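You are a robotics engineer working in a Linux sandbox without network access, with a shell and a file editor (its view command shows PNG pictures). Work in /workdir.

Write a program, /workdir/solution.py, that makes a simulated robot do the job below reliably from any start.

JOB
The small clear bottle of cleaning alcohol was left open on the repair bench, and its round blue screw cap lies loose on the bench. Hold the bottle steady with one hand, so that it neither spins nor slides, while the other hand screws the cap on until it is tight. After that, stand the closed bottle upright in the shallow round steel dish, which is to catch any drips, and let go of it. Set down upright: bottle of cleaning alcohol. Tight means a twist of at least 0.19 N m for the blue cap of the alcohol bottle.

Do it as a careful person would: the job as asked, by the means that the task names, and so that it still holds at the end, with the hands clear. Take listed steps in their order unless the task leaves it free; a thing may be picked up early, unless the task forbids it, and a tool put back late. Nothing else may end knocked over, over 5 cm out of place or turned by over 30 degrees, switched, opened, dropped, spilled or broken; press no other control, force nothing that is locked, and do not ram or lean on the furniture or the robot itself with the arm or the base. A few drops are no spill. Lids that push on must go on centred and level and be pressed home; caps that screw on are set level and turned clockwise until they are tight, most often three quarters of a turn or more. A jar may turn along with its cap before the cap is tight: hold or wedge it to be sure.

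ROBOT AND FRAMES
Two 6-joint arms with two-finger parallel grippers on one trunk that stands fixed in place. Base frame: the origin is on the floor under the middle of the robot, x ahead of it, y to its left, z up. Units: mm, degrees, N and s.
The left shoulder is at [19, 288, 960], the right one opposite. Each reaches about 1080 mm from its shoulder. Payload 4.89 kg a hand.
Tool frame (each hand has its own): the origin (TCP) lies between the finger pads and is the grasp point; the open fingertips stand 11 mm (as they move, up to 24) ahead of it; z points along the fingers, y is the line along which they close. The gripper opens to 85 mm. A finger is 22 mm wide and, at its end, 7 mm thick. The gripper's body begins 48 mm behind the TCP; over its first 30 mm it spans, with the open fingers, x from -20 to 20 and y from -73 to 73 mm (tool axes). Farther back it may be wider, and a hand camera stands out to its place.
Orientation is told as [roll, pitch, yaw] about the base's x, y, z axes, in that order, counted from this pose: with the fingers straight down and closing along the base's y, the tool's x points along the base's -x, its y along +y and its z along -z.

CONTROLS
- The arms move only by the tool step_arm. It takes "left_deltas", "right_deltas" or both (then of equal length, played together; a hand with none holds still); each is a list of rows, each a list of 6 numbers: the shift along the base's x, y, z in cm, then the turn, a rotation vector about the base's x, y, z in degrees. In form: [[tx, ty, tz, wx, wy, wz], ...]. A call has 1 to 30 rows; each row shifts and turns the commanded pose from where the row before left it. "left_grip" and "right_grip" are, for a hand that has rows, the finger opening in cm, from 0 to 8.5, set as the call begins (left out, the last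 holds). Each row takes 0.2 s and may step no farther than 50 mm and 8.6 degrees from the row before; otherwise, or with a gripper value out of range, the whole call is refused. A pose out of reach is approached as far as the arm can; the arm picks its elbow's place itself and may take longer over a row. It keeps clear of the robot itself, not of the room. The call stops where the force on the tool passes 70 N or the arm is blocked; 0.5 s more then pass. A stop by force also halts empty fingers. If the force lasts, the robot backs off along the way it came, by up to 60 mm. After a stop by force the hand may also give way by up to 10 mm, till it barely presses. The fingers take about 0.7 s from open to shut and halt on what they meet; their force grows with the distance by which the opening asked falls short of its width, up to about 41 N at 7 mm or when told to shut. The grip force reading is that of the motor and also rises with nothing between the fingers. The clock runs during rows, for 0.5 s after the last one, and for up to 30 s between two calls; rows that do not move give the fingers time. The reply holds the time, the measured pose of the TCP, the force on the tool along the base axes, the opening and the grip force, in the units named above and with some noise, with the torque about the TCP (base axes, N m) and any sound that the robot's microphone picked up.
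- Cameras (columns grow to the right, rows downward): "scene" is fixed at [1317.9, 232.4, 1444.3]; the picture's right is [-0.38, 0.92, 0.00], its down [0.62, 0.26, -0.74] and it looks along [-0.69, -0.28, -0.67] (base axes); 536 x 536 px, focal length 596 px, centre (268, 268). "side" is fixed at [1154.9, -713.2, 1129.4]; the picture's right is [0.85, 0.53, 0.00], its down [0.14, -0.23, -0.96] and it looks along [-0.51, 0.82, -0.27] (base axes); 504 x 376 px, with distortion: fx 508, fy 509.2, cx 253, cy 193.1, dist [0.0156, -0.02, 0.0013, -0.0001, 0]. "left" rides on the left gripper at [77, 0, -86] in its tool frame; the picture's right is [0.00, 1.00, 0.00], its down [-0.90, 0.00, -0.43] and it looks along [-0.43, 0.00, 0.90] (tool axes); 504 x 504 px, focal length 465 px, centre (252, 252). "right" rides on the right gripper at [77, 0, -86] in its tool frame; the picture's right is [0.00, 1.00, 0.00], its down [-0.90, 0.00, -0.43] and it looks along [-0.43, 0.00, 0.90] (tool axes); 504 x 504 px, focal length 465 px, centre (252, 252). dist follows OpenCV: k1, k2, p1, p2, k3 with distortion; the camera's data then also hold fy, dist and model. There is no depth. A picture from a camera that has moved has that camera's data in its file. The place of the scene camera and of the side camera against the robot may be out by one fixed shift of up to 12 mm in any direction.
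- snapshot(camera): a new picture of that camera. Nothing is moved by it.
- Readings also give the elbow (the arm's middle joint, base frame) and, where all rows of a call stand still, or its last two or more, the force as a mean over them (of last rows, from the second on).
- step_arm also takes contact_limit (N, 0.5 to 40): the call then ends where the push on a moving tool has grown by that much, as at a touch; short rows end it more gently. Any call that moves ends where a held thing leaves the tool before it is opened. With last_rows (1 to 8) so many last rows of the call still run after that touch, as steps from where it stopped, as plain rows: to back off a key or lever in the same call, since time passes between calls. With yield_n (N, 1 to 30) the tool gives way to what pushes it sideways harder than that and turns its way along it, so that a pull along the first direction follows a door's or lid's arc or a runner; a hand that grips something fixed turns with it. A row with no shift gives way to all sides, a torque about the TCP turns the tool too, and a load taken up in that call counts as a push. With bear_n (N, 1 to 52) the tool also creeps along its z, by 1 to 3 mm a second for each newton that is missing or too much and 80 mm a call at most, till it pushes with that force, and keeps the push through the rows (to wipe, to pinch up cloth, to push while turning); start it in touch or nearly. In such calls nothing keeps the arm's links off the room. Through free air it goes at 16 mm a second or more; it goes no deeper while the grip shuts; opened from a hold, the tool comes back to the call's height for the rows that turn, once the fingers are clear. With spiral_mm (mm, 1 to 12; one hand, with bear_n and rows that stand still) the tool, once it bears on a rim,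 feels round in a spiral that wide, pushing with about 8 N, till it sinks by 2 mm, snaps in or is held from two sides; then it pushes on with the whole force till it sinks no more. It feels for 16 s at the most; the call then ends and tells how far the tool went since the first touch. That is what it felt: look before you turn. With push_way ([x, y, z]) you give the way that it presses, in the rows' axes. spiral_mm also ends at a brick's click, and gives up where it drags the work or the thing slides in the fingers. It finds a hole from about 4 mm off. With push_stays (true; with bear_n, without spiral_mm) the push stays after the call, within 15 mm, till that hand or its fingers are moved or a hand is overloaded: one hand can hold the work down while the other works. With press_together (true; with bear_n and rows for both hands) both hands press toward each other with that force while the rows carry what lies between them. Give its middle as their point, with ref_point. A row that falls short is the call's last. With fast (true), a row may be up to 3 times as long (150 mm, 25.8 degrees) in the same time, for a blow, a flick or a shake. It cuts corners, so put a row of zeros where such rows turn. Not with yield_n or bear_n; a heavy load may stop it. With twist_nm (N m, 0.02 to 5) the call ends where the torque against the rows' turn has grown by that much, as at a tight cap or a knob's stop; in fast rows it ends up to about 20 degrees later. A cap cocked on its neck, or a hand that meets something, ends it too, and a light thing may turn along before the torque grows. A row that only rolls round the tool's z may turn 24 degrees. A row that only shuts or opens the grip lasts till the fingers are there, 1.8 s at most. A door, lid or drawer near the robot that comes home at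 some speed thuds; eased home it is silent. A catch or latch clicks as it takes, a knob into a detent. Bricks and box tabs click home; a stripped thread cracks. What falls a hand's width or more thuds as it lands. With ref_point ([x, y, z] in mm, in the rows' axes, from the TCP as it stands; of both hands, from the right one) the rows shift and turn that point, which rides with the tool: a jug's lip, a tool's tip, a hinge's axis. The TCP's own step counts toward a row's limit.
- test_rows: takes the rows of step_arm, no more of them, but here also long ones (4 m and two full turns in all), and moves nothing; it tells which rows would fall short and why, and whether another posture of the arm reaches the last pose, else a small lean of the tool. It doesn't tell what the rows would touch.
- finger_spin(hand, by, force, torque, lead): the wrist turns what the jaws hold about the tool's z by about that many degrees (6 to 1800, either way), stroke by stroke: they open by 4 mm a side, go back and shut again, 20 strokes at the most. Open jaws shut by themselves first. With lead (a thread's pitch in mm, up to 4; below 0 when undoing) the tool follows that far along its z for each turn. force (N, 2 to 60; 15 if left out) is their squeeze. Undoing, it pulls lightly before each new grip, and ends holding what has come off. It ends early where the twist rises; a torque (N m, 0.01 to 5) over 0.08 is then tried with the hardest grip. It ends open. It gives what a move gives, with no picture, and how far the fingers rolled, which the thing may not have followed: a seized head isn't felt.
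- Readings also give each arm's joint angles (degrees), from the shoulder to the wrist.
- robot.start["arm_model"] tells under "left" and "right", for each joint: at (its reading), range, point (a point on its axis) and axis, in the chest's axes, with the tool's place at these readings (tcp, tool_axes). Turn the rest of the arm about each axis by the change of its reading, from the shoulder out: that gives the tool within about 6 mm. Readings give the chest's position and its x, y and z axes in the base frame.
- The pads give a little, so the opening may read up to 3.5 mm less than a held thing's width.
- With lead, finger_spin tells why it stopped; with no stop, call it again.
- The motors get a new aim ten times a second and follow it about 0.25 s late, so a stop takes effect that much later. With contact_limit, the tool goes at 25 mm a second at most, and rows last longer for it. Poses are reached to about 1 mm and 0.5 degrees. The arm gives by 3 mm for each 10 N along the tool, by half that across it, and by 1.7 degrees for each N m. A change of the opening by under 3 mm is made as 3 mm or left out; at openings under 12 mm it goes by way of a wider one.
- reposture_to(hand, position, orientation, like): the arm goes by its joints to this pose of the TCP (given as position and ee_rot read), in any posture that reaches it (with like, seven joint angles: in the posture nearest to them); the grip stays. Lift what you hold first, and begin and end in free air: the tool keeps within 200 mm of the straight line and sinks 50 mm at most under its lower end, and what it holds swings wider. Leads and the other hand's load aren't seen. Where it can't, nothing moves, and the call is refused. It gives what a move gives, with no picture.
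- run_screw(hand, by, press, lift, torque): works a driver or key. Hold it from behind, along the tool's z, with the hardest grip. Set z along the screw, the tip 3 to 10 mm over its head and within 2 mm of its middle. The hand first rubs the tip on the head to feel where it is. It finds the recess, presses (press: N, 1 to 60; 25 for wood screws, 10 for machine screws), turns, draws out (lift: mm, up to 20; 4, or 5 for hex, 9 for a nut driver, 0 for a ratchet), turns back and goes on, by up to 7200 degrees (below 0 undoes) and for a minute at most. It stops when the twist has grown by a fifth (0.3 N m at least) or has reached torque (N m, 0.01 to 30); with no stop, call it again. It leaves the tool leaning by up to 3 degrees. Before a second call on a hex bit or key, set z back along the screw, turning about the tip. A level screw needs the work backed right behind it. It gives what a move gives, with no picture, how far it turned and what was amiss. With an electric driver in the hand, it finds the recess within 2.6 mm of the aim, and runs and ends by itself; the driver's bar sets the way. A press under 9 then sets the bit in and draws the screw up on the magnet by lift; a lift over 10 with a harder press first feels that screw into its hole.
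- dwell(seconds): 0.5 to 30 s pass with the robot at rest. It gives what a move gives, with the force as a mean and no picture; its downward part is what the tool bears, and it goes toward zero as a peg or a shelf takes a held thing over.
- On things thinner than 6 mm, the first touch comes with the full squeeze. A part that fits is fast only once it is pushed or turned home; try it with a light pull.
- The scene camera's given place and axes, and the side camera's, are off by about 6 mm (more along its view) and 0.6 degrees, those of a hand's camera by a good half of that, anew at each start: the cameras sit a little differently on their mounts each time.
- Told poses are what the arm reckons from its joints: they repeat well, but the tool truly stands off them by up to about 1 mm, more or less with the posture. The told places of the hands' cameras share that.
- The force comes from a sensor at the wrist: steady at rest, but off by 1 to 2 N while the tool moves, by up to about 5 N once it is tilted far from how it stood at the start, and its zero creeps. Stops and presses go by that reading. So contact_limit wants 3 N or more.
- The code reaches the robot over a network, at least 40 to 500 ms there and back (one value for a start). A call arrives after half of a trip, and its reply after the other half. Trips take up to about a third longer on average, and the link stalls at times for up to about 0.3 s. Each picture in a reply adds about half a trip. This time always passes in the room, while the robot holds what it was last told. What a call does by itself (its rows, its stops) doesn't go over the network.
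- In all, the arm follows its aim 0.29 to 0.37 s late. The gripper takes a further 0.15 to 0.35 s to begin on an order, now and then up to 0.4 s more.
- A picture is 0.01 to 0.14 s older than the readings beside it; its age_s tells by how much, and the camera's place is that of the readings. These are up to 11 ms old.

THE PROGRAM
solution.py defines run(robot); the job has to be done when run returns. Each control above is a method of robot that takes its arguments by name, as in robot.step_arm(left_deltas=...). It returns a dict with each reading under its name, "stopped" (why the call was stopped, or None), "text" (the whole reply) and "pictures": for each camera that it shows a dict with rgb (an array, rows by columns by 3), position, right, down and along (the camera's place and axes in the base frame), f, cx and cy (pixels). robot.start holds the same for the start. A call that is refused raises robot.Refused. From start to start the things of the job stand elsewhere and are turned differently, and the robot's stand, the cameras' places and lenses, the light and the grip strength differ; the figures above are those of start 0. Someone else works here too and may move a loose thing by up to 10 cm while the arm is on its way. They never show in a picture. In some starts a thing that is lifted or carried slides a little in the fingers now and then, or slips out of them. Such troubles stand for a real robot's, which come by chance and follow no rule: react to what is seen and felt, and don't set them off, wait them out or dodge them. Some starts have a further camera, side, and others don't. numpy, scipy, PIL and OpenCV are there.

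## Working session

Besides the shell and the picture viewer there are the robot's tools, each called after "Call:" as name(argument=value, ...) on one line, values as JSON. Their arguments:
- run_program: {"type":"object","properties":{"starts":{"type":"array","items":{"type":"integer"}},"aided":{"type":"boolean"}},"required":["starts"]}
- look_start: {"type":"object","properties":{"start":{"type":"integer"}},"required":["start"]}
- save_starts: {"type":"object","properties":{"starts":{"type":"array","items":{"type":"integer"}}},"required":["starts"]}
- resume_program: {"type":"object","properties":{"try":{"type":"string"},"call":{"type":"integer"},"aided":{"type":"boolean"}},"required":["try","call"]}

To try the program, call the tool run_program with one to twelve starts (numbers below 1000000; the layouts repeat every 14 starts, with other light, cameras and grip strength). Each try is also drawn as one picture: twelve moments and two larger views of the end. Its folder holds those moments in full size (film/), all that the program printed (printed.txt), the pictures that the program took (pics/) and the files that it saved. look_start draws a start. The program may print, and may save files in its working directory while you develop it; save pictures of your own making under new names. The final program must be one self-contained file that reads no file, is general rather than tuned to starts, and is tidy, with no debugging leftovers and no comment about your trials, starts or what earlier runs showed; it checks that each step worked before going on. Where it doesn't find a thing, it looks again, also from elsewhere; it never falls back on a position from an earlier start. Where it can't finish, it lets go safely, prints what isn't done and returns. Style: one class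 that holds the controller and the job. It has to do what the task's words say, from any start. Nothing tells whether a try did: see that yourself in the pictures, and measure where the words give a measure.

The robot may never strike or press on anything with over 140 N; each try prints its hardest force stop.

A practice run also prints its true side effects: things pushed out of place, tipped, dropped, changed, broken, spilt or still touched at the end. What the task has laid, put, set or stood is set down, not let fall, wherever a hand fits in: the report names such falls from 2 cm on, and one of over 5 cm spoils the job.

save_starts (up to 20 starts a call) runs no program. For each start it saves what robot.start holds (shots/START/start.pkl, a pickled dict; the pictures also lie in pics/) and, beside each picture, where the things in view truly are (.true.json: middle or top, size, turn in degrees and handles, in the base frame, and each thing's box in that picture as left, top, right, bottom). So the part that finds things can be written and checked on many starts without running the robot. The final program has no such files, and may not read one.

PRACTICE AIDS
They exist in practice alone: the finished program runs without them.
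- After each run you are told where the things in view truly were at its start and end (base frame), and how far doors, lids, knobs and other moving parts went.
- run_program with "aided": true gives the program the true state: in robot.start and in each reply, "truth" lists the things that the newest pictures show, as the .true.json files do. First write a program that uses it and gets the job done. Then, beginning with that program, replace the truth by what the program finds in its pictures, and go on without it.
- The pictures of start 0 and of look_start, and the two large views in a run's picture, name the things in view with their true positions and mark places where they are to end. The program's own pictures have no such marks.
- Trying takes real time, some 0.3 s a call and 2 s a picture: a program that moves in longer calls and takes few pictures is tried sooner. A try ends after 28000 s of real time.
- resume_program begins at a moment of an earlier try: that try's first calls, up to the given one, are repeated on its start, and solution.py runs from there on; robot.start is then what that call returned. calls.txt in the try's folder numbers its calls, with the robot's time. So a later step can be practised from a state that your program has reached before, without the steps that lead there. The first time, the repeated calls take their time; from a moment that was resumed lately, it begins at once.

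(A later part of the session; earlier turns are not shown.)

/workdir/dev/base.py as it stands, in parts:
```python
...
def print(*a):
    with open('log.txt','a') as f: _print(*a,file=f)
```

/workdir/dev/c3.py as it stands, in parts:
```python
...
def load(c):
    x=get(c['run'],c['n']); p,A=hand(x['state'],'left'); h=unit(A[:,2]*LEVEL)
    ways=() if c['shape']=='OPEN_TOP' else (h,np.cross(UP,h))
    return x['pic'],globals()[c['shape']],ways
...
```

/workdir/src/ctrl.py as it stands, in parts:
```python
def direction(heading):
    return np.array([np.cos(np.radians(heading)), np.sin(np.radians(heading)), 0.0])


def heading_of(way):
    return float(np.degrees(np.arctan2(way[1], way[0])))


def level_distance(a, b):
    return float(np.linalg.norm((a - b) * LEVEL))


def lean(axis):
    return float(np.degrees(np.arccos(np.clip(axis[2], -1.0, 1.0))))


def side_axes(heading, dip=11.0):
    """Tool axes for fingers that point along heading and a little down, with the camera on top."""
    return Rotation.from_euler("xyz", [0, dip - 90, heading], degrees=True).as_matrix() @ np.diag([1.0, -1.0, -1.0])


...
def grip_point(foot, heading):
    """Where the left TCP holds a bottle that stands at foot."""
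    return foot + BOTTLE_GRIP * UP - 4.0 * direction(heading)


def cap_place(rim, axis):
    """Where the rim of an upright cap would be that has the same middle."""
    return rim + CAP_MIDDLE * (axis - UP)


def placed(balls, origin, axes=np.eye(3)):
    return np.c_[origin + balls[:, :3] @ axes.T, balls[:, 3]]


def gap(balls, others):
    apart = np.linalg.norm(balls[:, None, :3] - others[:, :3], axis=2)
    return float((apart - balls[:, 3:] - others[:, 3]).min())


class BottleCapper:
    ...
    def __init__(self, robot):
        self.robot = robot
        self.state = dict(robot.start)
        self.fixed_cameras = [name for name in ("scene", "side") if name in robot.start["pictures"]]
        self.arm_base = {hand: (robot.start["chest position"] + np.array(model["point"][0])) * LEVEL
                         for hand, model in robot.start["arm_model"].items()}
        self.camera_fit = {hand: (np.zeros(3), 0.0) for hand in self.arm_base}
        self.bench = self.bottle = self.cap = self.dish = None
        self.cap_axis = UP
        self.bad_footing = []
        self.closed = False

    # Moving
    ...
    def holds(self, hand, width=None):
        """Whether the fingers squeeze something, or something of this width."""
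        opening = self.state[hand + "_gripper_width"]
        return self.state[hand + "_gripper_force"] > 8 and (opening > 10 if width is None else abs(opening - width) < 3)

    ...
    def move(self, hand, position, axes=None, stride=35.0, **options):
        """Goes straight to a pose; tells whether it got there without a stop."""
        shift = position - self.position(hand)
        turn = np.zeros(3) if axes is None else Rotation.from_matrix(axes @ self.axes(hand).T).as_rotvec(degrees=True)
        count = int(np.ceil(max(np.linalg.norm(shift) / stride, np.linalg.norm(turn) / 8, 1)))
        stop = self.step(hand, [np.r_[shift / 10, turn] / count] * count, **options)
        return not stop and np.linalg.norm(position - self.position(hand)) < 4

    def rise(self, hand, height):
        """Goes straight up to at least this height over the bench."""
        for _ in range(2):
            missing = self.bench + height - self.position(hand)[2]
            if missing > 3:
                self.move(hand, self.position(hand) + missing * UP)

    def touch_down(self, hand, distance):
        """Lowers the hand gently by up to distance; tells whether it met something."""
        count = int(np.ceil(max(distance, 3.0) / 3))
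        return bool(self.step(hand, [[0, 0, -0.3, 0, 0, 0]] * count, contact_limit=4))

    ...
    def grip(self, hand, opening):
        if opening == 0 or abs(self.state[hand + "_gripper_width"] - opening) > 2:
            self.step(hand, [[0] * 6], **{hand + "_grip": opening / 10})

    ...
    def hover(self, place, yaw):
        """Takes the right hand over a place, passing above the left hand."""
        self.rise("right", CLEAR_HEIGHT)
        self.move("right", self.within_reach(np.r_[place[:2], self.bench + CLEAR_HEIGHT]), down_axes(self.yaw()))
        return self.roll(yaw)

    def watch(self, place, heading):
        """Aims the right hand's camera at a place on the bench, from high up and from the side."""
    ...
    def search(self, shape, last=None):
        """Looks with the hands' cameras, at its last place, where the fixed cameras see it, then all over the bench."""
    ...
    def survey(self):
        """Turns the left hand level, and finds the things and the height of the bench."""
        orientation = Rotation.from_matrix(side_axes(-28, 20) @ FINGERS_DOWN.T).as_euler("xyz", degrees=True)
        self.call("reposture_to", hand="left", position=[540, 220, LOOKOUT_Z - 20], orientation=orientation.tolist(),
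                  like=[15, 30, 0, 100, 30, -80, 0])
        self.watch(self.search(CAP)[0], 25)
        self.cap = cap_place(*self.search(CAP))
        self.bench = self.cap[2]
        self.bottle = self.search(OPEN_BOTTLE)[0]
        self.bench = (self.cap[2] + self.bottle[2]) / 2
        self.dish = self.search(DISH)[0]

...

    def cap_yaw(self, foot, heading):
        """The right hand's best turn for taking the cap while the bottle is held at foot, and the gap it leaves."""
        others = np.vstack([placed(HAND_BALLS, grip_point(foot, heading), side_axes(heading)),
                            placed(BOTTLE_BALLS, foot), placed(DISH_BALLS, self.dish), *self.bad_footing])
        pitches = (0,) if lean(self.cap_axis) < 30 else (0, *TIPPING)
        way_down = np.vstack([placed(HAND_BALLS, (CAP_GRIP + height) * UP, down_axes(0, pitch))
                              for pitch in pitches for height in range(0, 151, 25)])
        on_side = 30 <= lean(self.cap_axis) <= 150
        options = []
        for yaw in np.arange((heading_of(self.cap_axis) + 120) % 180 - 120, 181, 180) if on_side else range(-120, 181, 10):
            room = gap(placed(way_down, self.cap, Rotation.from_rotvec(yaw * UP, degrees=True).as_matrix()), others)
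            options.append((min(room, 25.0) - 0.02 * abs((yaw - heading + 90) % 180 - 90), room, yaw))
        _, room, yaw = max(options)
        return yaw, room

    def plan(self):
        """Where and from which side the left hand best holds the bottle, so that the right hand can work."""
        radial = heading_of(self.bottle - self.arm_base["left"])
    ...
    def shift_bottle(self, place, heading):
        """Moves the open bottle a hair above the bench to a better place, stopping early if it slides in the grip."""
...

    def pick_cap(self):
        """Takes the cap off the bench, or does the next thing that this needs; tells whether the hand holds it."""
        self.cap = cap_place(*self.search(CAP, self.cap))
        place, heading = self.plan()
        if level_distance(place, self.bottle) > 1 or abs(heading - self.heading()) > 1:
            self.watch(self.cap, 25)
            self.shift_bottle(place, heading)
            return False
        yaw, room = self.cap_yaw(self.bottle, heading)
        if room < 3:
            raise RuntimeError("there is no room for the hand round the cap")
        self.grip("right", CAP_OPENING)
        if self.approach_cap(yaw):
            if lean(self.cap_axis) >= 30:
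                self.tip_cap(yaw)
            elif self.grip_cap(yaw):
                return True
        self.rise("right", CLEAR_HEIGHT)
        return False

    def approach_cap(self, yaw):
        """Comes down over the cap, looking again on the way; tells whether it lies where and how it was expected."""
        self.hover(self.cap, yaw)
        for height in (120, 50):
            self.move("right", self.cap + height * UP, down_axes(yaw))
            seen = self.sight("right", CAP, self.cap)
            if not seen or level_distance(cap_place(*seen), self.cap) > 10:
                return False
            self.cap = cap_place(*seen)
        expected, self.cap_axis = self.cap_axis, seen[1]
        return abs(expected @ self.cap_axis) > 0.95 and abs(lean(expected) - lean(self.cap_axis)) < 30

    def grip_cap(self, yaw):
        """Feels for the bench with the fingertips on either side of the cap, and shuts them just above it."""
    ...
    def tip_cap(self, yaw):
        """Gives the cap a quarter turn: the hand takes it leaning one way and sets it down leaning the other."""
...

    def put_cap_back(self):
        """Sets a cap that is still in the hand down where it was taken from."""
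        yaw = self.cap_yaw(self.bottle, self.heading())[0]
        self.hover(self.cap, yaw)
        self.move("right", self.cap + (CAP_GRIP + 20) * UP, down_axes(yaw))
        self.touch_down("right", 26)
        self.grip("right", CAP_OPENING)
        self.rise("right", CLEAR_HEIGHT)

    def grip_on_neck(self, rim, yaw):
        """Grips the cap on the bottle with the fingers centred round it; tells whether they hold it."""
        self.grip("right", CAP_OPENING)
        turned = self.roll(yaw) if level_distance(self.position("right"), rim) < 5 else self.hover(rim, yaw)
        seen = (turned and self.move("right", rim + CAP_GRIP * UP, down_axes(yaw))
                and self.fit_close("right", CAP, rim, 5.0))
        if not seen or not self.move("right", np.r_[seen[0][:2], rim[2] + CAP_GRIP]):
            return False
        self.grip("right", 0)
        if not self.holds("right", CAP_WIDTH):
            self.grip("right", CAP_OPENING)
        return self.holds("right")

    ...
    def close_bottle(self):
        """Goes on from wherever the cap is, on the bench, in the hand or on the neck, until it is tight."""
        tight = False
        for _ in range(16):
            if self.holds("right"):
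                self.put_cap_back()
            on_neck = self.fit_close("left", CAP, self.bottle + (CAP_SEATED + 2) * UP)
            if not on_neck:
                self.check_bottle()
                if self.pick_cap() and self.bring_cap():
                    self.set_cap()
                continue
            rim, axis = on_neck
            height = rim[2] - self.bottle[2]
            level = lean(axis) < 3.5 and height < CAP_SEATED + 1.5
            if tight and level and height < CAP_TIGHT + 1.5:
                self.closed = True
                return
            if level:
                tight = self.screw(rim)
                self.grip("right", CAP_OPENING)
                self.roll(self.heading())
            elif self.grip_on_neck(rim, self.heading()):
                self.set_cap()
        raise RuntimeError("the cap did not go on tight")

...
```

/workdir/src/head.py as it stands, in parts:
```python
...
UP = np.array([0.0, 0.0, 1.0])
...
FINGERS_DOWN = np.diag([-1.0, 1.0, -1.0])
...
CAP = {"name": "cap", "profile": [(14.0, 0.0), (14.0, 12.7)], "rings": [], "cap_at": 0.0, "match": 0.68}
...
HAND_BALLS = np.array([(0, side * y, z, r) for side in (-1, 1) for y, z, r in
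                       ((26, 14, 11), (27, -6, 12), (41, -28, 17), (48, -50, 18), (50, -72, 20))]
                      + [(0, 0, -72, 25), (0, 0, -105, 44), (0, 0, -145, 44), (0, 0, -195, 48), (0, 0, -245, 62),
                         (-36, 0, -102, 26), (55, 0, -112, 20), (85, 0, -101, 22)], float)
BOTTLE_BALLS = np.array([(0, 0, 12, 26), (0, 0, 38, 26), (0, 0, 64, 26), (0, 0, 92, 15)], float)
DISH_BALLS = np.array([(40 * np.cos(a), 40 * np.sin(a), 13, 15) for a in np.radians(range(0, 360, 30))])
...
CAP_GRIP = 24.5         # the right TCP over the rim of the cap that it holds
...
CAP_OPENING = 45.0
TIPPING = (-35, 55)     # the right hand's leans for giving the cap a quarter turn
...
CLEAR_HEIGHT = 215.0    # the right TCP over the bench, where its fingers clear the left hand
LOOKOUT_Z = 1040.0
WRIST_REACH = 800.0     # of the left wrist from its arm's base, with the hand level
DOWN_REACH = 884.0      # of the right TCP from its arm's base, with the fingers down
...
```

```bash
cd /workdir/src; cat vision.py; cat build.sh; cat devtail.py; cat inj4.py
```

```text
def unit(v):
    return v / np.maximum(np.linalg.norm(v, axis=-1, keepdims=True), 1e-9)


def project(pic, points):
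    """Pixels (..., 2) of base-frame points."""
    d = (points - pic["position"]) @ np.array([pic["right"], pic["down"], pic["along"]]).T
    xy = d[..., :2] / np.maximum(d[..., 2:], 1.0)
    if "dist" in pic:
        r2 = np.minimum((xy ** 2).sum(-1, keepdims=True), 1.0)
        xy = xy * (1 + pic["dist"][0] * r2 + pic["dist"][1] * r2 ** 2)
    return xy * [pic["f"], pic.get("fy", pic["f"])] + [pic["cx"] - 0.5, pic["cy"] - 0.5]


def rays(pic, pixels):
    """Unit directions through the pixels."""
    xy = (np.asarray(pixels, float) + 0.5 - [pic["cx"], pic["cy"]]) / pic["f"]
    return unit(xy[..., :1] * pic["right"] + xy[..., 1:] * pic["down"] + pic["along"])


def sample(image, pixels):
    """Image values at pixels (N, K, 2); zero outside the picture."""
    return cv2.remap(image, pixels.astype(np.float32), None, cv2.INTER_LINEAR)


def edge_field(pic, blur):
    """Edge directions as doubled angles, scaled to about 1 on a clear edge of any contrast."""
    key = ("edges", blur)
    if key not in pic:
        rgb = pic["rgb"].astype(np.float32)
        r, g, b = cv2.split(rgb * (110.0 / max(float(np.percentile(rgb.mean(2), 60)), 40.0)))
        planes = cv2.GaussianBlur(np.dstack([(r + g + b) / 3, r - b, g - (r + b) / 2]), (0, 0), blur)
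        gx, gy = (cv2.Scharr(planes, -1, *d) * float(np.hypot(blur, 1.0) / 32) for d in ((1, 0), (0, 1)))
        field = np.dstack([(gx * gx - gy * gy).sum(2), (2 * gx * gy).sum(2)])
        energy = np.linalg.norm(field, axis=2)
        near = cv2.dilate(energy, np.ones((2 * int(1.5 * blur + 1) + 1,) * 2, np.uint8))
        pic[key] = field / (np.sqrt(energy * near) + 9.0)[..., None]
    return pic[key]


def edge_match(pic, points, tangents, seen, blur):
    """Per row, how much of the curve lies along edges of the picture: about 0 for none, 1 for all."""
    pixels = project(pic, points)
    du, dv = np.moveaxis(project(pic, points + 0.1 * tangents) - pixels, -1, 0)
    length = np.hypot(du, dv) + 1e-9
    field = sample(edge_field(pic, blur), pixels)
    fit = (field[..., 0] * (dv * dv - du * du) - field[..., 1] * 2 * du * dv) / length
    return (fit * seen).sum(1) / ((length * seen).sum(1) + 1e-9)


def outline(shape, eye, feet, axes, spacing):
    """Points, tangents and visibility of the edges that a round thing shows, for many poses at once."""
    axes = np.broadcast_to(axes, feet.shape)
    to_eye = eye - feet
    height = (to_eye * axes).sum(1, keepdims=True)
    across = to_eye - height * axes
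    away = np.maximum(np.linalg.norm(across, axis=1, keepdims=True), 1e-6)
    profile = shape["profile"]
    parts = []
    facing = [np.where(height < profile[0][1], -2.0, 2.0)]
    for (r0, z0), (r1, z1) in zip(profile, profile[1:]):
        cos = (r0 + (r1 - r0) / (z1 - z0) * (height - z0)) / away
        facing.append(cos)
        count = int(np.hypot(r1 - r0, z1 - z0) / spacing)
        t = (np.arange(count) + 0.5) / max(count, 1)
        for side in (-1, 1):
            angle = side * np.arccos(np.clip(cos, -1, 1))
            parts.append((r0 + t * (r1 - r0), z0 + t * (z1 - z0), angle, r1 - r0, z1 - z0, 0.0, np.abs(cos) < 1))
    top_r, top_z = profile[-1]
    for i, (r, z) in list(enumerate(profile + shape["rings"]))[shape.get("footless", False):]:
        angle = np.linspace(0, 2 * np.pi, 4 * int(np.pi * r / spacing / 2 + 1), endpoint=False)
        cos = np.cos(angle)
        if i < len(profile) - 1:
            seen = (cos > facing[i]) != (cos > facing[i + 1])
        else:
            t = (top_z - z) / np.maximum(height - z, 1.0)
            seen = np.hypot(r * cos * (1 - t) + t * away, r * np.sin(angle) * (1 - t)) < top_r + 0.01
        parts.append((r, z, angle, 0.0, 0.0, 1.0, seen))
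    columns = [np.concatenate(column, axis=1) for column in zip(*(np.broadcast_arrays(*p) for p in parts))]
    r, z, angle, dr, dz, dt, seen = (column[:, columns[-1].any(0), None] for column in columns)
    e1, e3 = unit(across)[:, None], axes[:, None]
    e2 = np.cross(e3, e1)
    radial, around = np.cos(angle) * e1 + np.sin(angle) * e2, np.cos(angle) * e2 - np.sin(angle) * e1
    return feet[:, None] + r * radial + z * e3, unit(dr * radial + dz * e3 + dt * around), seen[..., 0]


def grid(*counts):
    """All whole-numbered steps from -count to count along each axis."""
    return np.array(list(itertools.product(*(range(-int(n), int(n) + 1) for n in counts))), float)


def climb(score, pose, steps, blur):
    """Pattern search from coarse to sharp edges; steps holds the pose changes that move the outline by a pixel."""
    moves = grid(*[1] * len(steps)) @ steps
    while True:
        for size in (0.7 * blur, 0.35 * blur) if blur > 1 else (0.5, 0.25, 0.12):
            for _ in range(10):
                best = int(score(pose + moves * size, blur).argmax())
                if best == len(moves) // 2:
                    break
                pose = pose + moves[best] * size
        if blur <= 1:
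            return pose
        blur /= 2


def camera_shift(pic, tcp, axes):
    """How far a hand's camera truly sits from its told place (tool axes), from the pads of the open fingers."""
    points, tangents = [], []
    for (a, b), side in itertools.product(np.array(PAD_EDGES), (-1, 1)):
        line = np.linspace(a, b, int(np.linalg.norm(b - a) / 0.7)) * [1, side, 1]
        points.append(line)
        tangents.append(np.broadcast_to(unit(line[-1] - line[0]), line.shape))
    points, tangents = tcp + np.concatenate(points) @ axes.T, np.concatenate(tangents) @ axes.T

    def score(shifts, blur):
        return edge_match(pic, points - shifts[:, None], tangents, 1.0, blur)

    steps = np.array([pic["right"], pic["down"], 2.2 * pic["along"]]) * 0.24
    shifts = grid(10, 10, 8) @ steps * 4
    shift = climb(score, shifts[score(shifts, 4).argmax()], steps, 2)
    return axes.T @ shift, float(score(shift[None], 1)[0])


def extent(shape):
    """Height of a shape's middle, and its largest distance from that middle."""
    r, z = np.array(shape["profile"]).T
    middle = (z[0] + z[-1]) / 2
    return middle, float(np.hypot(r, z - middle).max())


def distinct_best(poses, scores, apart, count):
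    """Indices of the best poses, none closer to a better one than apart."""
    chosen = []
    for i in np.argsort(-scores)[:400]:
        if all(np.linalg.norm(poses[i] - poses[other]) > apart for other in chosen):
            chosen.append(i)
        if len(chosen) == count:
            break
    return chosen


def locate(pic, shape, foot, across, depth, axis=UP, lean_ways=()):
    """Fits a round thing whose foot is within across (sideways) and depth (along the view) of foot.

    Its axis may lean towards each of lean_ways. Returns match, foot and axis.
    """
    middle, size = extent(shape)
    view = foot + middle * axis - pic["position"]
    distance = np.linalg.norm(view)
    pixel = distance / pic["f"]
    sideways = unit(np.cross(view, pic["down"]))
    steps = np.zeros((3 + len(lean_ways), 6))
    steps[:3, :3] = np.array([sideways, np.cross(unit(view), sideways), view / size]) * pixel
    steps[3:, 3:] = np.reshape(lean_ways, (-1, 3)) * 1.5 * pixel / size

    def place(poses):
        axes = unit(poses[:, 3:])
        return poses[:, :3] - middle * axes, axes

    def score(poses, blur):
        spacing = max(size / 14, 1.2 * blur * pixel)
        return edge_match(pic, *outline(shape, pic["position"], *place(poses), spacing), blur)

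    reach = np.array([across, across, depth * size / distance]) / pixel
    blur = 2
    while np.prod(2 * reach / (1.3 * blur) + 1) > 6000:
        blur *= 2
    cells = grid(*np.round(reach / (1.3 * blur)))
    first, stride = np.r_[foot + middle * axis, axis], steps[:3] * 1.3 * blur
    seeds = cells[distinct_best(cells, score(first + cells @ stride, blur), 1.9, 4)]
    fits = np.array([climb(score, first + seed @ stride, steps, blur) for seed in seeds])
    # A thin wall shows two edges, so the best fit may still lie one wall's thickness off.
    nearby = fits[score(fits, 1).argmax()] + grid(5, 5, 3) @ steps[:3] * 1.3
    best = climb(score, nearby[score(nearby, 1).argmax()], steps, 1)[None]
    feet, axes = place(best)
    return float(score(best, 1)[0]), feet[0], axes[0]


def colour_mask(pic, colour):
    """Where the picture is "blue" like the cap, "bluish" like the cap in shade, or "grey" like steel or plastic."""
    if colour not in pic:
        r, g, b = cv2.split(cv2.GaussianBlur(pic["rgb"].astype(np.float32), (0, 0), 1.0) + 4.0)
        blue = (b > 1.3 * g) & (b > 1.55 * r)
        masks = {"blue": blue, "bluish": (b > 1.17 * g) & (b > 1.3 * r), "grey": (r < 1.5 * b) & ~blue & (g > 35)}
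        pic.update({name: mask.astype(np.float32) for name, mask in masks.items()})
    return pic[colour]


def share_inside(pic, colour, shape, foot, axis, scales=(0.2, 0.5, 0.8)):
    """Share of a colour on scaled copies of a thing's outline."""
    points, _, seen = outline(shape, pic["position"], foot[None], axis, 4.0)
    centre = foot + extent(shape)[0] * axis
    copies = centre + (points[seen] - centre) * np.array(scales)[:, None, None]
    return float(sample(colour_mask(pic, colour), project(pic, copies)).mean())


def right_colours(pic, shape, foot, axis):
    """Whether a fitted thing is blue where its cap is, or else mostly grey."""
    if "cap_at" in shape:
        return share_inside(pic, "bluish", CAP, foot + shape["cap_at"] * axis, axis) > 0.65
    return share_inside(pic, "grey", shape, foot, axis) > 0.5


def orient_cap(pic, foot, axis):
    """The cap's rim and its axis from rim to top: the end that faces a near camera is open if it shows an inner ring."""
    middle = foot + CAP_MIDDLE * axis
    facing = axis * np.sign(axis @ (pic["position"] - middle))
    around = Rotation.from_rotvec(np.outer(np.radians(range(0, 360, 8)), facing)).apply(unit(np.cross(facing, pic["down"])))
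    ring = middle + CAP_MIDDLE * facing + 12.2 * around
    axis = -facing if edge_match(pic, ring[None], np.cross(facing, around)[None], 1.0, 1)[0] > 0.4 else facing
    return middle - CAP_MIDDLE * axis, axis


def in_work_area(points):
    return (points[..., 0] > 300) & (np.linalg.norm(points[..., :2], axis=-1) < 1200)


def find_standing(pic, shape, bench, near):
    """Fits of a grey thing that stands on the bench, near a known place or anywhere in the picture."""
    middle, size = extent(shape)
    ways = rays(pic, np.argwhere(cv2.blur(colour_mask(pic, "grey"), (9, 9))[::3, ::3] > 0.4)[:, ::-1] * 3)
    ways = ways[ways[:, 2] < -0.15]
    feet = pic["position"] + ways * (bench + middle - pic["position"][2]) / ways[:, 2:] - middle * UP
    feet = feet[in_work_area(feet)]
    guesses = [] if near is None else [near]
    if len(feet):
        scores = np.concatenate([edge_match(pic, *outline(shape, pic["position"], part, UP, size / 6), 2)
                                 for part in np.array_split(feet, 1 + len(feet) // 4000)])
        guesses += list(feet[distinct_best(feet, scores, 30.0, 3)])
    fits = []
    for guess in guesses:
        distance = np.linalg.norm(guess - pic["position"])
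        match, foot, _ = locate(pic, shape, guess, 0.012 * distance, 0.02 * distance)
        view = foot + middle * UP - pic["position"]
        if abs(foot[2] - bench) < max(20.0, -0.08 * view[2]):
            # The dish's size tells its distance less well than the height of the bench does.
            fits.append((match, foot + view * (bench - foot[2]) / view[2] * (shape is DISH), UP))
    return fits


def fit_any_attitude(pic, shape, way, distance):
    """Fits the cap or the closed bottle, however it lies, where the cap is seen along way at about this distance."""
    height = shape["cap_at"] + CAP_MIDDLE
    size = extent(shape)[1]

    def refine(middle, axis):
        across = unit(np.cross(axis, [0.6, 0.8, 0.001]))
        return locate(pic, shape, middle - height * axis, 2.5, 0.06 * distance, axis, (across, np.cross(axis, across)))

    # The cap's end may mirror the bench, which puts its middle off that of the blue spot, along its axis.
    attitudes = ATTITUDES * np.sign(-ATTITUDES @ way)[:, None] if shape is CAP else ATTITUDES
    middles = np.vstack([pic["position"] + share * distance * way + off * attitudes
                         for share in np.linspace(0.7, 1.15, 7) for off in (0.0, 3.0)])
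    axes = np.tile(attitudes, (14, 1))
    scores = edge_match(pic, *outline(shape, pic["position"], middles - height * axes, axes, size / 12),
                        2 if size * pic["f"] / distance < 40 else 4)
    fits = [refine(middles[i], axes[i]) for i in distinct_best(axes, scores, 0.3, 4)]
    _, foot, axis = max(fits, key=lambda fit: fit[0])
    fits.append(refine(foot + height * axis, axis - 2 * (axis @ way) * way))  # its mirror image looks much the same
    return max(fits, key=lambda fit: fit[0])


def find_by_cap(pic, shape, near):
    """Fits of the cap or the closed bottle: upright near a known place, and at each blue spot of the cap's shape."""
    fits = [] if near is None else [locate(pic, shape, near, 8.0, 12.0)]
    blue = cv2.morphologyEx(colour_mask(pic, "blue"), cv2.MORPH_OPEN, np.ones((3, 3))).astype(np.uint8)
    _, _, boxes, centres = cv2.connectedComponentsWithStats(blue)
    for (left, top, wide, high, area), centre in zip(boxes[1:], centres[1:]):
        cut_off = min(left, top, blue.shape[1] - left - wide, blue.shape[0] - top - high) == 0
        if cut_off or area < 60 or area < 0.45 * wide * high or max(wide, high) > 2.6 * min(wide, high):
            continue
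        way = rays(pic, centre)
        distance = pic["f"] * np.sqrt(650.0 / area / (way @ pic["along"]) ** 3)
        middle = pic["position"] + distance * way
        if not in_work_area(pic["position"] + 0.85 * distance * way):
            continue
        fit = locate(pic, shape, middle - (shape["cap_at"] + CAP_MIDDLE) * UP, 3.0, 0.2 * distance)
        if fit[0] < shape["match"] + 0.2:
            turned = fit_any_attitude(pic, shape, way, distance)
            fit = turned if turned[0] > fit[0] + 0.05 else fit
        if share_inside(pic, "blue", CAP, fit[1] + shape["cap_at"] * fit[2], fit[2], (1.6, 1.9)) < 0.4:
            fits.append(fit)
    return fits
#!/bin/bash
cd /workdir/src; cat head.py vision.py ctrl.py > final.py
if [ "$1" = final ]; then cp final.py ../solution.py; else cat final.py devtail.py $2 > ../solution.py; fi
python3 -m pyflakes final.py 2>/dev/null; python3 -c "import ast;ast.parse(open('/workdir/solution.py').read())"


# ---- dev logging ----
import pickle as _pk, time as _tm, traceback as _tb
np.set_printoptions(precision=1, suppress=True, linewidth=200)
_depth = [0]
def _log(*a):
    with open('log.txt', 'a') as f: print(' ' * _depth[0], *a, file=f)
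def _fmt(v):
    if isinstance(v, dict): return v.get('name', 'top')
    if isinstance(v, np.ndarray): return 'axes' if v.ndim == 2 else str(v.round(2 if abs(v).max() < 1.01 else 1))
    if isinstance(v, (tuple, list)): return '(' + ', '.join(_fmt(x) for x in v) + ')'
    if isinstance(v, float): return f'{v:.1f}'
    return str(v)[:90]
def _wrap(name, pre):
    f = getattr(BottleCapper, name)
    def g(self, *a, **k):
        if pre: _log(f'> {name} t={self.state["time_s"]}'); _depth[0] += 1
        try: r = f(self, *a, **k)
        finally:
            if pre: _depth[0] -= 1
        _log(f'{"<" if pre else "."} {name}{_fmt(a)} = {_fmt(r)}' + ('' if pre else f'  #{self._n - 1} {_last[0]}'))
        _last[0] = ''
        return r
    setattr(BottleCapper, name, g)
_last = ['']
_loc = locate
def locate(*a, **k):
    r = _loc(*a, **k); _last[0] += f' {r[0]:.2f}'; return r
_call = BottleCapper.call
def _logged_call(self, control, **k):
    r = _call(self, control, **k); S = self.state; self._n += 1
    for t in r.get('truth', []) or []: self._truth[t['name']] = t
    if control == 'snapshot':
        _pk.dump({'pic': {**r['pictures'][k['camera']], 'rgb': None}, 'cam': k['camera'], 'fit': dict(self.camera_fit), 'state': {a: b for a, b in S.items() if a != 'pictures'}, 'truth': dict(self._truth)}, open(f'p{self._n - 1:03d}.pkl', 'wb'))
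        if self._truth: _log('  truth', ' '.join(f"{n[:3]}{t['centre']}/{t['tilt']}".replace('.0', '') for n, t in self._truth.items() if n[:3] in ('bot', 'blu', 'ste')))
    else:
        h = 'left' if 'left_deltas' in k or k.get('hand') == 'left' else 'right'
        _log(f'  {self._n - 1} t={S["time_s"]} {h[0]}', S[h + '_position'], S[h + '_ee_rot'], 'w', S[h + '_gripper_width'], S[h + '_gripper_force'], 'F', S[h + '_wrist_force'], 'Tz', S[h + '_ft_torque'][2], str(r['stopped'] or '')[:100])
    return r
BottleCapper._n = 1; BottleCapper._truth = {}
BottleCapper.call = _logged_call
for _n in ('sight', 'fit_close', 'plan'): _wrap(_n, False)
for _n in [n for n in ('survey', 'search', 'hold_bottle', 'grip_bottle', 'shift_bottle', 'pick_cap', 'bring_cap', 'set_cap', 'put_cap_back', 'grip_on_neck', 'screw', 'close_bottle', 'carry', 'set_bottle_down', 'stand_in_dish', 'let_go', 'tip_cap', 'approach_cap', 'grip_cap', 'regrip_bottle', 'steady_bottle', 'raise_bottle') if hasattr(BottleCapper, n)]: _wrap(_n, True)


# ---- dev: the cap is let go once on its way over the bottle's shoulder ----
_bring = BottleCapper.bring_cap
_drops = [1]
def bring_cap(self):
    ok = _bring(self)
    if ok and _drops[0]:
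        _drops[0] -= 1
        rng = np.random.default_rng(int(self.robot.start['right_position'][0] * 10 + self.robot.start['pictures']['scene']['position'][0] * 10))
        off = rng.uniform(7, 34)
        _log('DROP', off)
        self.move('right', self.position('right') + off * direction(self.heading() - 90))
        self.grip('right', 40); self.grip('right', 0); self.call('dwell', seconds=1.0)
        return False
    return ok
BottleCapper.bring_cap = bring_cap
```

```bash
cd /workdir/src; sed -n 225,300p ctrl.py; ls ../; ls ../dev; ls ../tries 2>/dev/null | tail
```

```text
    def plan(self):
        """Where and from which side the left hand best holds the bottle, so that the right hand can work."""
        radial = heading_of(self.bottle - self.arm_base["left"])
        held = self.holds("left")
        headings = [self.heading()] * held + [radial + turn for turn in (0, -12, -24, -36, -48, 12, 24)]
        shifts = [np.zeros(3)] + [far * direction(way) for far in range(20, 161, 20) for way in (180, 140, 95)]
        options = []
        for shift, (rank, heading) in itertools.product(shifts[:1] if self.closed else shifts, enumerate(headings)):
            path = np.linspace(self.bottle, self.bottle + shift, 5)
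            grips = [grip_point(foot, heading) for foot in path]
            flaws = [max(level_distance(grip - 237 * direction(heading), self.arm_base["left"]) for grip in grips)
                     - WRIST_REACH,
                     6 - min(gap(placed(HAND_BALLS, grip, side_axes(heading)), placed(DISH_BALLS, self.dish))
                             for grip in [grips[0] - 50 * direction(heading)] + grips)]
            if not self.closed:
                # The bench is known to reach towards the robot only as far as things were seen to lie on it.
                flaws += [level_distance(path[-1], self.arm_base["right"]) - DOWN_REACH + 2 * (not held),
                          (8 if held else 12) - self.cap_yaw(path[-1], heading)[1],
                          min(self.cap[0], self.bottle[0]) - 15 - path[-1][0]]
                for thing, room in ((self.cap, 50.0), (self.dish, 88.0)):
                    apart = [level_distance(foot, thing) for foot in path]
                    flaws.append(min(room, apart[0] - 2) - min(apart))
            flaw = sum(max(value, 0.0) for value in flaws)
            options.append((20 * flaw + np.linalg.norm(shift) + 3 * rank, len(options), path[-1], heading))
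            if flaw == 0:
                break
        return min(options)[2:]

    # The bottle in the left hand

    def hold_bottle(self):
        """Closes in on the bottle from the side, looking again at every stage, and grips it."""
        shape = CLOSED_BOTTLE if self.closed else OPEN_BOTTLE
        for _ in range(6):
            heading = self.plan()[1]
            for back, up in ((170, 100), (125, 10), (70, 0)):
                stage = grip_point(self.bottle, heading) - back * direction(heading) + up * UP
                self.move("left", stage, side_axes(heading))
                seen = self.sight("left", shape, self.bottle)
                if not seen or level_distance(seen[0], self.bottle) > 20 or lean(seen[1]) > 10:
                    break
                self.bottle = seen[0]
            else:
                if self.grip_bottle(heading):
                    return
            self.rise("left", BOTTLE_GRIP + 100)
            self.find_bottle()
        raise RuntimeError("the bottle could not be gripped")

    def find_bottle(self):
        self.bottle, axis = self.search(CLOSED_BOTTLE if self.closed else OPEN_BOTTLE, self.bottle)
        if lean(axis) > 10:
            raise RuntimeError("the bottle has fallen over")

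    def grip_bottle(self, heading):
        """Moves the open fingers round the bottle and shuts them; tells whether they hold it."""
        top = CLOSED_TOP if self.closed else OPEN_TOP
        self.move("left", grip_point(self.bottle, heading), side_axes(heading), stride=15.0)
        seen = self.fit_close("left", top, self.bottle, 12.0)
        if not seen:
            return False
        if np.linalg.norm(grip_point(seen[0], heading) - self.position("left")) > 1.5:
            self.move("left", grip_point(seen[0], heading), side_axes(heading), stride=8.0)
        self.grip("left", 0)
        seen = self.fit_close("left", top, seen[0])
        if not seen or not self.holds("left", BOTTLE_WIDTH):
            self.grip("left", 85)
            return False
        self.bottle = seen[0]
        if not self.closed:
            self.bench = self.bottle[2]
        return True

    def regrip_bottle(self):
        """Lets the bottle stand free for a moment and grips it afresh."""
        self.grip("left", 85)
dev
pics
runs
shots
solution.py
src
start0
base.py
brief.py
c1.py
c2.py
c3.py
c4.py
c5.py
c6.py
c7.py
c8.py
calib.py
draw.py
ds.py
e1.py
e2.py
e3.py
e4.py
kin.py
m_left0.png
m_left1.png
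m_right0.png
m_right1.png
m_scene0.png
m_scene1.png
m_side0.png
m_side1.png
mont.py
moved.py
o1.txt
rl.py
sheet.py
story.py
t.png
t1.py
t2.py
t3.py
t4.py
t5.py
v1old.py
v2.py
vis.py
```

```bash
cd /workdir/dev; cat story.py; cat brief.py; ls ../runs | tail -12; python3 story.py "015*start3*" DROP 2>/dev/null | head -80
```

```text
import sys,re,glob
# story.py run-pattern [from-marker]: compact story of a run
for d in sorted(glob.glob(f'/workdir/runs/{sys.argv[1]}'),key=lambda s:int(s.split('start')[-1])):
    L=open(d+'/log.txt').read().split('\n'); out=[]; last=''; on=len(sys.argv)<3
    for l in L:
        if not on and sys.argv[2] in l: on=True; out.append(l.strip()[:10])
        if not on: continue
        if 'truth' in l and (m:=re.search(r'blu(\[.*?\]/\d+)',l)) and m.group(1)!=last:
            if not last or max(abs(int(a)-int(b)) for a,b in zip(re.findall(r'-?\d+',last),re.findall(r'-?\d+',m.group(1))))>4: last=m.group(1); out.append('{'+last.replace(', ',',')+'}')
        if (m:=re.match(r'\s*< (\w+)\((.*)\) = (.*)',l)) and m.group(1) in('approach_cap','tip_cap','grip_cap','shift_bottle','screw','set_cap','put_cap_back','carry','hold_bottle'):
            out.append(m.group(1).replace('_cap','').replace('_bottle','')+({'True':'+','False':'-'}.get(m.group(3),''))+(m.group(2)[:4] if m.group(1)=='approach_cap' else ''))
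        if re.search(r'Tz \S+ \S',l) and 'changed by as much' not in l: out.append('['+re.split(r'hand\): ',l)[-1][:30]+']')
    print(d.split('/')[-1],' '.join(out))
import sys,glob,re,os
# brief summary of runs: brief.py 009
for d in sorted(glob.glob(f'/workdir/runs/{sys.argv[1]}*'),key=lambda s:int(s.split('start')[-1])):
    L=open(d+'/log.txt').read().split('\n'); ev=[]
    for l in L:
        m=re.match(r'\s*> (\w+)',l)
        if m and m.group(1) not in('survey','close_bottle','stand_in_dish','grip_on_neck','bring_cap','set_bottle_down'): ev.append(m.group(1).replace('_bottle','').replace('_cap',''))
        if re.search(r'Tz \S+ \S',l) and 'changed by as much' not in l: ev.append('['+re.split(r'Tz \S+ ',l)[1][:70]+']')
        if '= None  #' in l and 'fit_close(left, cap' not in l: ev.append('(miss '+l.split('(')[1][:14]+l.split('#')[1]+')')
    tz=[float(m) for m in re.findall(r' r .* Tz (\S+)',"\n".join(L))]
    gf=[float(m) for m in re.findall(r' r .* w \S+ (\S+) F',"\n".join(L))]
    print(os.path.basename(d),f'T{max(tz):.2f} g{max(gf):.0f}',' '.join(ev).replace('search search search hold grip','S3HG'),'|',open(d+'/printed.txt').read().strip()[:4])
011_start41
012_start20
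013_start8
014_start8
015_start0
015_start1
015_start12
015_start3
015_start4
015_start5
015_start6
015_start7
015_start3 DROP 16.76 {[719,91,766]/180} shift shift shift approach-120 shift shift approach+30 tip {[707,84,766]/180} approach+20 tip {[696,81,766]/180} approach+10 tip {[680,76,766]/180} approach+180 tip approach+180 tip approach+180 tip approach+180 tip approach+180 tip approach+180 tip
```

```bash
cd /workdir/dev; python3 story.py "015*" DROP; grep -n -A14 "> tip_cap" ../runs/015_start3/log.txt | head -50; python3 - <<'E'
import pickle
s=pickle.load(open('/workdir/shots/0/start.pkl','rb'))
print(s['arm_model']['right'])
E
```

```text
015_start0 DROP 28.89 {[626,-156,766]/180} approach-120 approach+120 tip {[622,-158,774]/90} approach+-60. tip {[621,-157,766]/0} approach+120 grip+ {[829,-78,872]/0} set {[828,-80,859]/0} screw+ {[828,-79,891]/0} {[925,-49,891]/0} {[991,13,889]/1} carry {[994,12,860]/0}
015_start1 DROP 23.70 {[597,-168,766]/180} approach-140 approach+-40 tip {[599,-168,774]/90} approach+-40. tip {[601,-169,766]/0} approach+140 grip+ {[724,-55,873]/0} set {[723,-55,859]/0} screw+ {[723,-55,891]/0} {[816,-92,891]/0} {[897,-122,890]/0} {[958,-70,892]/0} carry {[959,-70,860]/0}
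015_start3 DROP 16.76 {[719,91,766]/180} shift shift shift approach-120 shift shift approach+30 tip {[707,84,766]/180} approach+20 tip {[696,81,766]/180} approach+10 tip {[680,76,766]/180} approach+180 tip approach+180 tip approach+180 tip approach+180 tip approach+180 tip approach+180 tip
015_start4 DROP 28.30 {[529,23,766]/180} approach-70 shift approach+130 tip {[533,27,774]/90} approach+130. tip {[533,29,766]/0} approach+90 grip+ {[678,74,872]/0} set {[677,75,859]/0} screw+ {[677,75,890]/0} {[776,62,891]/0} {[875,48,891]/0} {[925,41,890]/0} {[977,105,891]/0} carry {[978,105,860]/0}
015_start5 DROP 13.98 {[616,-46,766]/0} approach+160 grip+ {[688,134,873]/1} set {[688,134,859]/0} screw+ {[688,134,890]/0} {[770,78,892]/1} {[820,45,890]/0} {[874,106,891]/0} carry {[875,105,860]/0}
015_start6 DROP 25.64 {[710,-81,766]/180} approach-120 shift approach+10 tip {[688,-84,766]/180} approach+180 tip {[685,-89,774]/90} approach-180. approach-180. approach-180. approach-180. approach-180. approach-180. approach-180. approach-180. approach-180. approach-180. approach-180.
015_start7 DROP 9.623 {[712,83,766]/180} shift approach-80 approach-90 shift shift approach-10 shift approach-10 approach+20 tip {[694,78,766]/180} approach+10 tip {[682,75,766]/180} approach+180 tip approach+10 tip {[670,73,766]/180} approach+180 tip {[669,70,774]/90} approach+180. tip {[669,70,766]/0} approach+120 grip+ {[682,190,872]/0} set
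015_start12 DROP 26.61 {[722,-123,766]/180} approach-140 approach+170 tip {[724,-118,774]/90} approach+170. tip {[724,-117,766]/0} approach+130 grip+ {[789,-9,871]/0} set {[789,-9,859]/0} screw+ {[789,-9,890]/0} {[862,-76,890]/0} {[893,-103,891]/0} {[954,-49,890]/1} carry {[955,-50,860]/0}
289:   > tip_cap t=214.0
290-      135 t=217.2 r [711.6, 87.8, 849.7] [0.2, -35.1, 29.9] w 44.5 0.1 F [0.0, 0.5, 0.1] Tz -0.04 
291-      136 t=218.9 r [712.7, 87.3, 799.5] [-0.1, -34.8, 30.1] w 44.5 0.0 F [-0.5, 0.9, 0.8] Tz -0.07 
292-      137 t=221.5 r [712.5, 87.1, 783.6] [-0.1, -34.7, 30.1] w 44.9 0.2 F [-0.4, 1.4, 1.5] Tz -0.09 stopped in row 8 (right hand): the force on the tool changed by as much as was asked; the commanded 
293-      138 t=223.0 r [712.4, 87.0, 785.6] [-0.2, -34.7, 30.1] w 44.9 0.2 F [-0.4, 0.9, 0.1] Tz -0.08 
294-      139 t=225.1 r [712.5, 87.0, 785.7] [-0.2, -34.7, 30.1] w 29.6 38.0 F [-0.6, 0.7, 0.4] Tz -0.08 
295-      140 t=226.8 r [711.4, 87.3, 799.5] [-0.2, -34.7, 30.1] w 29.6 38.1 F [-0.8, 0.7, -0.1] Tz -0.09 
296-      141 t=229.8 r [725.7, 95.5, 799.3] [0.1, 17.9, 30.1] w 30.0 37.5 F [1.0, -0.4, -0.3] Tz -0.02 
297-      142 t=231.7 r [725.7, 95.5, 792.5] [0.1, 17.8, 30.1] w 30.0 37.8 F [0.9, -0.4, -0.2] Tz -0.02 stopped in row 5 (right hand): the force on the tool changed by as much as was asked; the commanded 
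298-      143 t=233.6 r [725.6, 95.4, 792.5] [0.1, 17.8, 30.1] w 44.9 0.0 F [0.5, -0.4, -0.6] Tz -0.01 
299-      144 t=235.1 r [724.6, 94.9, 821.4] [0.1, 17.5, 30.0] w 44.9 0.0 F [0.7, -0.8, -0.9] Tz -0.04 
300-      145 t=236.8 r [723.0, 93.6, 840.6] [0.2, 17.3, 30.0] w 44.9 0.0 F [0.6, -0.3, -0.9] Tz -0.03 
301-      146 t=238.7 r [723.2, 93.5, 879.9] [-0.1, -0.1, 30.0] w 44.9 0.1 F [0.2, 0.2, -0.6] Tz -0.01 
302-   < tip_cap(30) = None
303-     147 t=240.5 r [722.5, 93.1, 976.5] [-0.1, -0.2, 30.0] w 44.9 0.0 F [0.0, 0.3, -0.8] Tz 0.0 
--
325:   > tip_cap t=251.2
326-      157 t=254.4 r [699.8, 81.7, 849.4] [0.4, -34.9, 19.5] w 44.9 0.1 F [-0.1, 0.5, 0.2] Tz -0.06 
327-      158 t=256.1 r [698.9, 82.2, 799.1] [0.4, -34.9, 20.0] w 44.9 0.0 F [-0.5, 0.4, 1.0] Tz -0.04 
328-      159 t=258.5 r [699.7, 82.6, 783.8] [0.3, -34.9, 20.1] w 44.9 0.0 F [-0.3, 1.0, 1.4] Tz -0.05 stopped in row 7 (right hand): the force on the tool changed by as much as was asked; the commanded 
329-      160 t=260.0 r [699.9, 82.4, 785.8] [0.4, -34.9, 20.0] w 44.9 0.1 F [-0.6, 0.9, 0.5] Tz -0.08 
330-      161 t=261.9 r [699.9, 82.4, 785.8] [0.4, -34.9, 20.0] w 30.4 37.2 F [-0.2, 0.8, 0.5] Tz -0.07 
331-      162 t=263.6 r [699.7, 82.3, 799.9] [0.4, -34.9, 20.0] w 30.4 37.9 F [0.0, 1.0, 0.2] Tz -0.09 
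332-      163 t=266.4 r [714.3, 87.5, 800.1] [-0.1, 21.6, 20.1] w 30.4 37.5 F [0.5, -0.6, -0.3] Tz -0.04 
333-      164 t=268.3 r [714.6, 87.2, 792.0] [-0.1, 21.7, 20.1] w 30.4 37.6 F [0.3, -0.7, 0.0] Tz -0.03 stopped in row 5 (right hand): the force on the tool changed by as much as was asked; the commanded 
334-      165 t=270.1 r [714.6, 87.2, 792.0] [-0.1, 21.7, 20.1] w 45.2 0.1 F [0.6, -0.5, -0.1] Tz -0.01 
335-      166 t=271.6 r [713.7, 86.7, 821.1] [0.4, 21.3, 20.2] w 45.2 0.1 F [0.8, -0.4, -0.8] Tz -0.04 
336-      167 t=272.9 r [711.9, 85.8, 839.9] [0.0, 21.0, 20.1] w 45.2 0.0 F [0.4, -0.6, -0.6] Tz -0.04 
337-      168 t=274.9 r [712.4, 85.5, 879.7] [0.3, 0.2, 20.2] w 45.2 0.1 F [0.2, 0.2, -0.9] Tz -0.01 
338-   < tip_cap(20) = None
339-     169 t=276.8 r [712.1, 85.5, 976.5] [0.3, 0.1, 20.2] w 45.2 0.1 F [0.0, 0.4, -0.7] Tz -0.02 
--
361:   > tip_cap t=287.4
362-      179 t=290.6 r [688.1, 80.0, 850.0] [0.3, -34.7, 10.1] w 45.2 0.1 F [0.1, 1.0, -0.2] Tz -0.09 
363-      180 t=292.3 r [688.0, 79.4, 798.6] [0.0, -35.2, 9.7] w 45.2 0.1 F [-0.3, 0.5, 0.9] Tz -0.03 
364-      181 t=294.8 r [688.2, 79.4, 783.5] [0.0, -35.2, 9.7] w 45.2 0.3 F [-0.1, 0.8, 1.3] Tz -0.06 stopped in row 8 (right hand): the force on the tool changed by as much as was asked; the commanded 
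365-      182 t=296.2 r [688.2, 79.6, 785.2] [0.0, -35.2, 9.7] w 45.2 0.1 F [-0.2, 0.9, 0.5] Tz -0.07 
366-      183 t=298.4 r [688.3, 79.6, 785.2] [0.0, -35.2, 9.7] w 30.4 38.5 F [-0.3, 0.9, 0.6] Tz -0.07 
367-      184 t=300.2 r [688.0, 79.6, 799.6] [0.0, -35.2, 9.7] w 30.4 37.8 F [-0.3, 0.8, 0.2] Tz -0.07 
368-      185 t=303.2 r [705.9, 83.0, 800.1] [0.0, 25.4, 10.2] w 30.4 37.7 F [1.1, -0.8, -0.2] Tz -0.05 
369-      186 t=305.3 r [705.2, 82.4, 791.3] [-0.1, 25.4, 10.1] w 30.4 38.1 F [0.1, -0.7, 0.4] Tz -0.03 stopped in row 6 (right hand): the force on the tool changed by as much as was asked; the commanded 
370-      187 t=307.2 r [705.2, 82.4, 791.4] [-0.1, 25.4, 10.1] w 45.2 0.0 F [0.2, -0.7, -0.4] Tz -0.03 
371-      188 t=308.6 r [703.8, 82.0, 830.5] [0.4, 25.1, 10.4] w 45.2 0.0 F [0.8, -0.9, -0.5] Tz -0.07 
372-      189 t=310.3 r [701.8, 80.6, 849.9] [0.2, 24.7, 10.2] w 45.2 0.0 F [0.2, -0.7, -1.1] Tz -0.04 
373-      190 t=312.3 r [703.5, 81.2, 890.3] [0.1, 0.3, 9.8] w 44.9 0.1 F [0.4, 0.7, -0.3] Tz -0.01 
374-   < tip_cap(10) = None
375-     191 t=314.2 r [703.8, 81.3, 975.5] [0.1, 0.3, 9.8] w 44.9 0.0 F [0.3, 0.0, -0.5] Tz -0.02 
--
397:   > tip_cap t=326.4
398-      201 t=329.5 r [686.5, 74.9, 845.1] [0.5, -31.6, 179.6] w 44.9 0.1 F [0.3, -1.0, -1.0] Tz -0.06 
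{'at': [7.57, -1.45, 0.0, 101.44, 100.01, 89.97, 7.56], 'range': [[-170.0, 170.0], [-95.0, 112.0], [0.0, 0.0], [2.0, 164.0], [-66.0, 273.0], [-170.0, 170.0], [-175.0, 175.0]], 'point': [[60.0, -420.0, 0.0], [41.8, -283.2, 0.0], [41.8, -283.2, 0.0], [48.4, -414.5, 424.9], [431.1, -363.6, 356.9], [414.4, -237.7, 356.9], [513.5, -224.5, 256.9]], 'axis': [[0.0, 0.0, 1.0], [-0.1317, 0.9913, 0.0], [0.0, 0.0, 0.0], [-0.1317, 0.9913, 0.0], [0.1317, -0.9913, 0.0], [-0.9913, -0.1317, -0.0004], [0.0003, 0.0005, -1.0]], 'slides': [False, False, False, False, False, False, False], 'tcp': [513.6, -224.4, 114.8], 'tool_axes': [[-1.0, -0.0001, -0.0003], [-0.0001, 1.0, 0.0005], [0.0003, 0.0005, -1.0]]}
```

```bash
cd /workdir/src; cp ctrl.py ctrl_v1.bak; python3 - <<'E'
s=open('ctrl.py').read()
def rep(a,b):
    global s
    assert s.count(a)==1,(s.count(a),a)
    s=s.replace(a,b)
rep('''        self.bench = self.bottle = self.cap = self.dish = None
        self.cap_axis = UP
''','''        self.bench = self.bottle = self.cap = self.dish = None
        self.cap_axis = UP
        self.cap_home = None    # where the cap lay of itself: a free spot for setting it down
        self.righting = False   # whether the cap has been put there to be turned the right way up
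''')
rep('''        self.cap = cap_place(*self.search(CAP))
        self.bench = self.cap[2]
''','''        self.cap = self.cap_home = cap_place(*self.search(CAP))
        self.bench = self.cap[2]
''')
a=s.index('    def cap_yaw'); b=s.index('    def plan')
s=s[:a]+'''    def cap_yaw(self, foot, heading):
        """The right hand's best turn for working at the cap while the bottle is held at foot, and the room it leaves."""
        others = np.vstack([placed(HAND_BALLS, grip_point(foot, heading), side_axes(heading)),
                            placed(BOTTLE_BALLS, foot), placed(DISH_BALLS, self.dish), *self.bad_footing])
        way_down = np.vstack([placed(HAND_BALLS, (CAP_GRIP + height) * UP, FINGERS_DOWN) for height in range(0, 151, 25)])
        on_side = 30 <= lean(self.cap_axis) <= 150
        options = []
        for yaw in range(int(heading_of(self.cap_axis) + 120) % 180 - 120, 181, 180) if on_side else range(-120, 181, 10):
            room = straight = gap(placed(way_down, self.cap, down_axes(yaw) @ FINGERS_DOWN), others)
            for axes in (down_axes(yaw, pitch) for pitch in TIPPING if self.righting):
                room = min(room, DOWN_REACH + 14 - level_distance(self.cap - WRIST * axes[:, 2], self.arm_base["right"]),
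                           *(gap(placed(HAND_BALLS, self.cap + height * UP, axes), others) for height in (25, 55, 90)))
            options.append((straight > 3, min(room, 25.0) - 0.02 * abs((yaw - heading + 90) % 180 - 90), room, yaw))
        *_, room, yaw = max(options)
        return yaw, room

'''+s[b:]
rep('grip - 237 * direction(heading)','grip - WRIST * direction(heading)')
rep('''                          (8 if held else 12) - self.cap_yaw(path[-1], heading)[1],
''','''                          (5 if held and not options else 12) - self.cap_yaw(path[-1], heading)[1],
''')
rep('for thing, room in ((self.cap, 50.0), (self.dish, 88.0)):','for thing, room in ((self.cap, 50.0), (self.cap_home, 50.0), (self.dish, 88.0)):')
a=s.index('    def pick_cap'); b=s.index('    def approach_cap')
s=s[:a]+'''    def pick_cap(self):
        """Takes the cap off the bench, or does the next thing that this needs; tells whether it is held upright."""
        self.cap = cap_place(*self.search(CAP, self.cap))
        place, heading = self.plan()
        if level_distance(place, self.bottle) > 1 or abs(heading - self.heading()) > 1:
            self.watch(self.cap, 25)
            self.shift_bottle(place, heading)
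            return False
        yaw, room = self.cap_yaw(self.bottle, heading)
        if room < 3 and not self.righting:
            raise RuntimeError("there is no room for the hand round the cap")
        self.righting = self.righting and room >= 3
        self.grip("right", CAP_OPENING)
        if room >= 3 and self.approach_cap(yaw):
            if lean(self.cap_axis) < 30:
                self.cap_home, self.righting = self.cap, False
            if self.righting:
                self.tip_cap(yaw)
            elif self.grip_cap(yaw) and lean(self.cap_axis) < 30:
                return True
        self.rise("right", CLEAR_HEIGHT)
        return False

'''+s[b:]
a=s.index('    def put_cap_back'); b=s.index('    def grip_on_neck')
s=s[:a]+'''    def put_cap_back(self):
        """Sets a cap that is in the hand down where it first lay, turned so that it can be righted if it needs that."""
        self.righting = lean(self.cap_axis) >= 30
        self.cap, self.cap_axis = self.cap_home, -UP if self.righting else UP
        yaw = self.cap_yaw(self.bottle, self.heading())[0]
        self.hover(self.cap, yaw)
        self.move("right", self.cap + (CAP_GRIP + 20) * UP, down_axes(yaw))
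        if self.holds("right"):
            self.touch_down("right", 26)
        self.grip("right", CAP_OPENING)
        self.rise("right", CLEAR_HEIGHT)

'''+s[b:]
rep('for _ in range(16):','for _ in range(24):')
open('ctrl.py','w').write(s)
h=open('head.py').read()
h=h.replace('''WRIST_REACH = 800.0 ''','''WRIST = 237.0           # behind the TCP
WRIST_REACH = 800.0 ''')
open('head.py','w').write(h)
E
./build.sh dev inj4.py; awk 'length>120{print FILENAME": "FNR": "length}' final.py
```

```text
final.py: 16: 122
final.py: 270: 121
final.py: 273: 124
final.py: 561: 121
final.py: 564: 122
final.py: 567: 122
final.py: 570: 121
final.py: 664: 123
final.py: 813: 121
```

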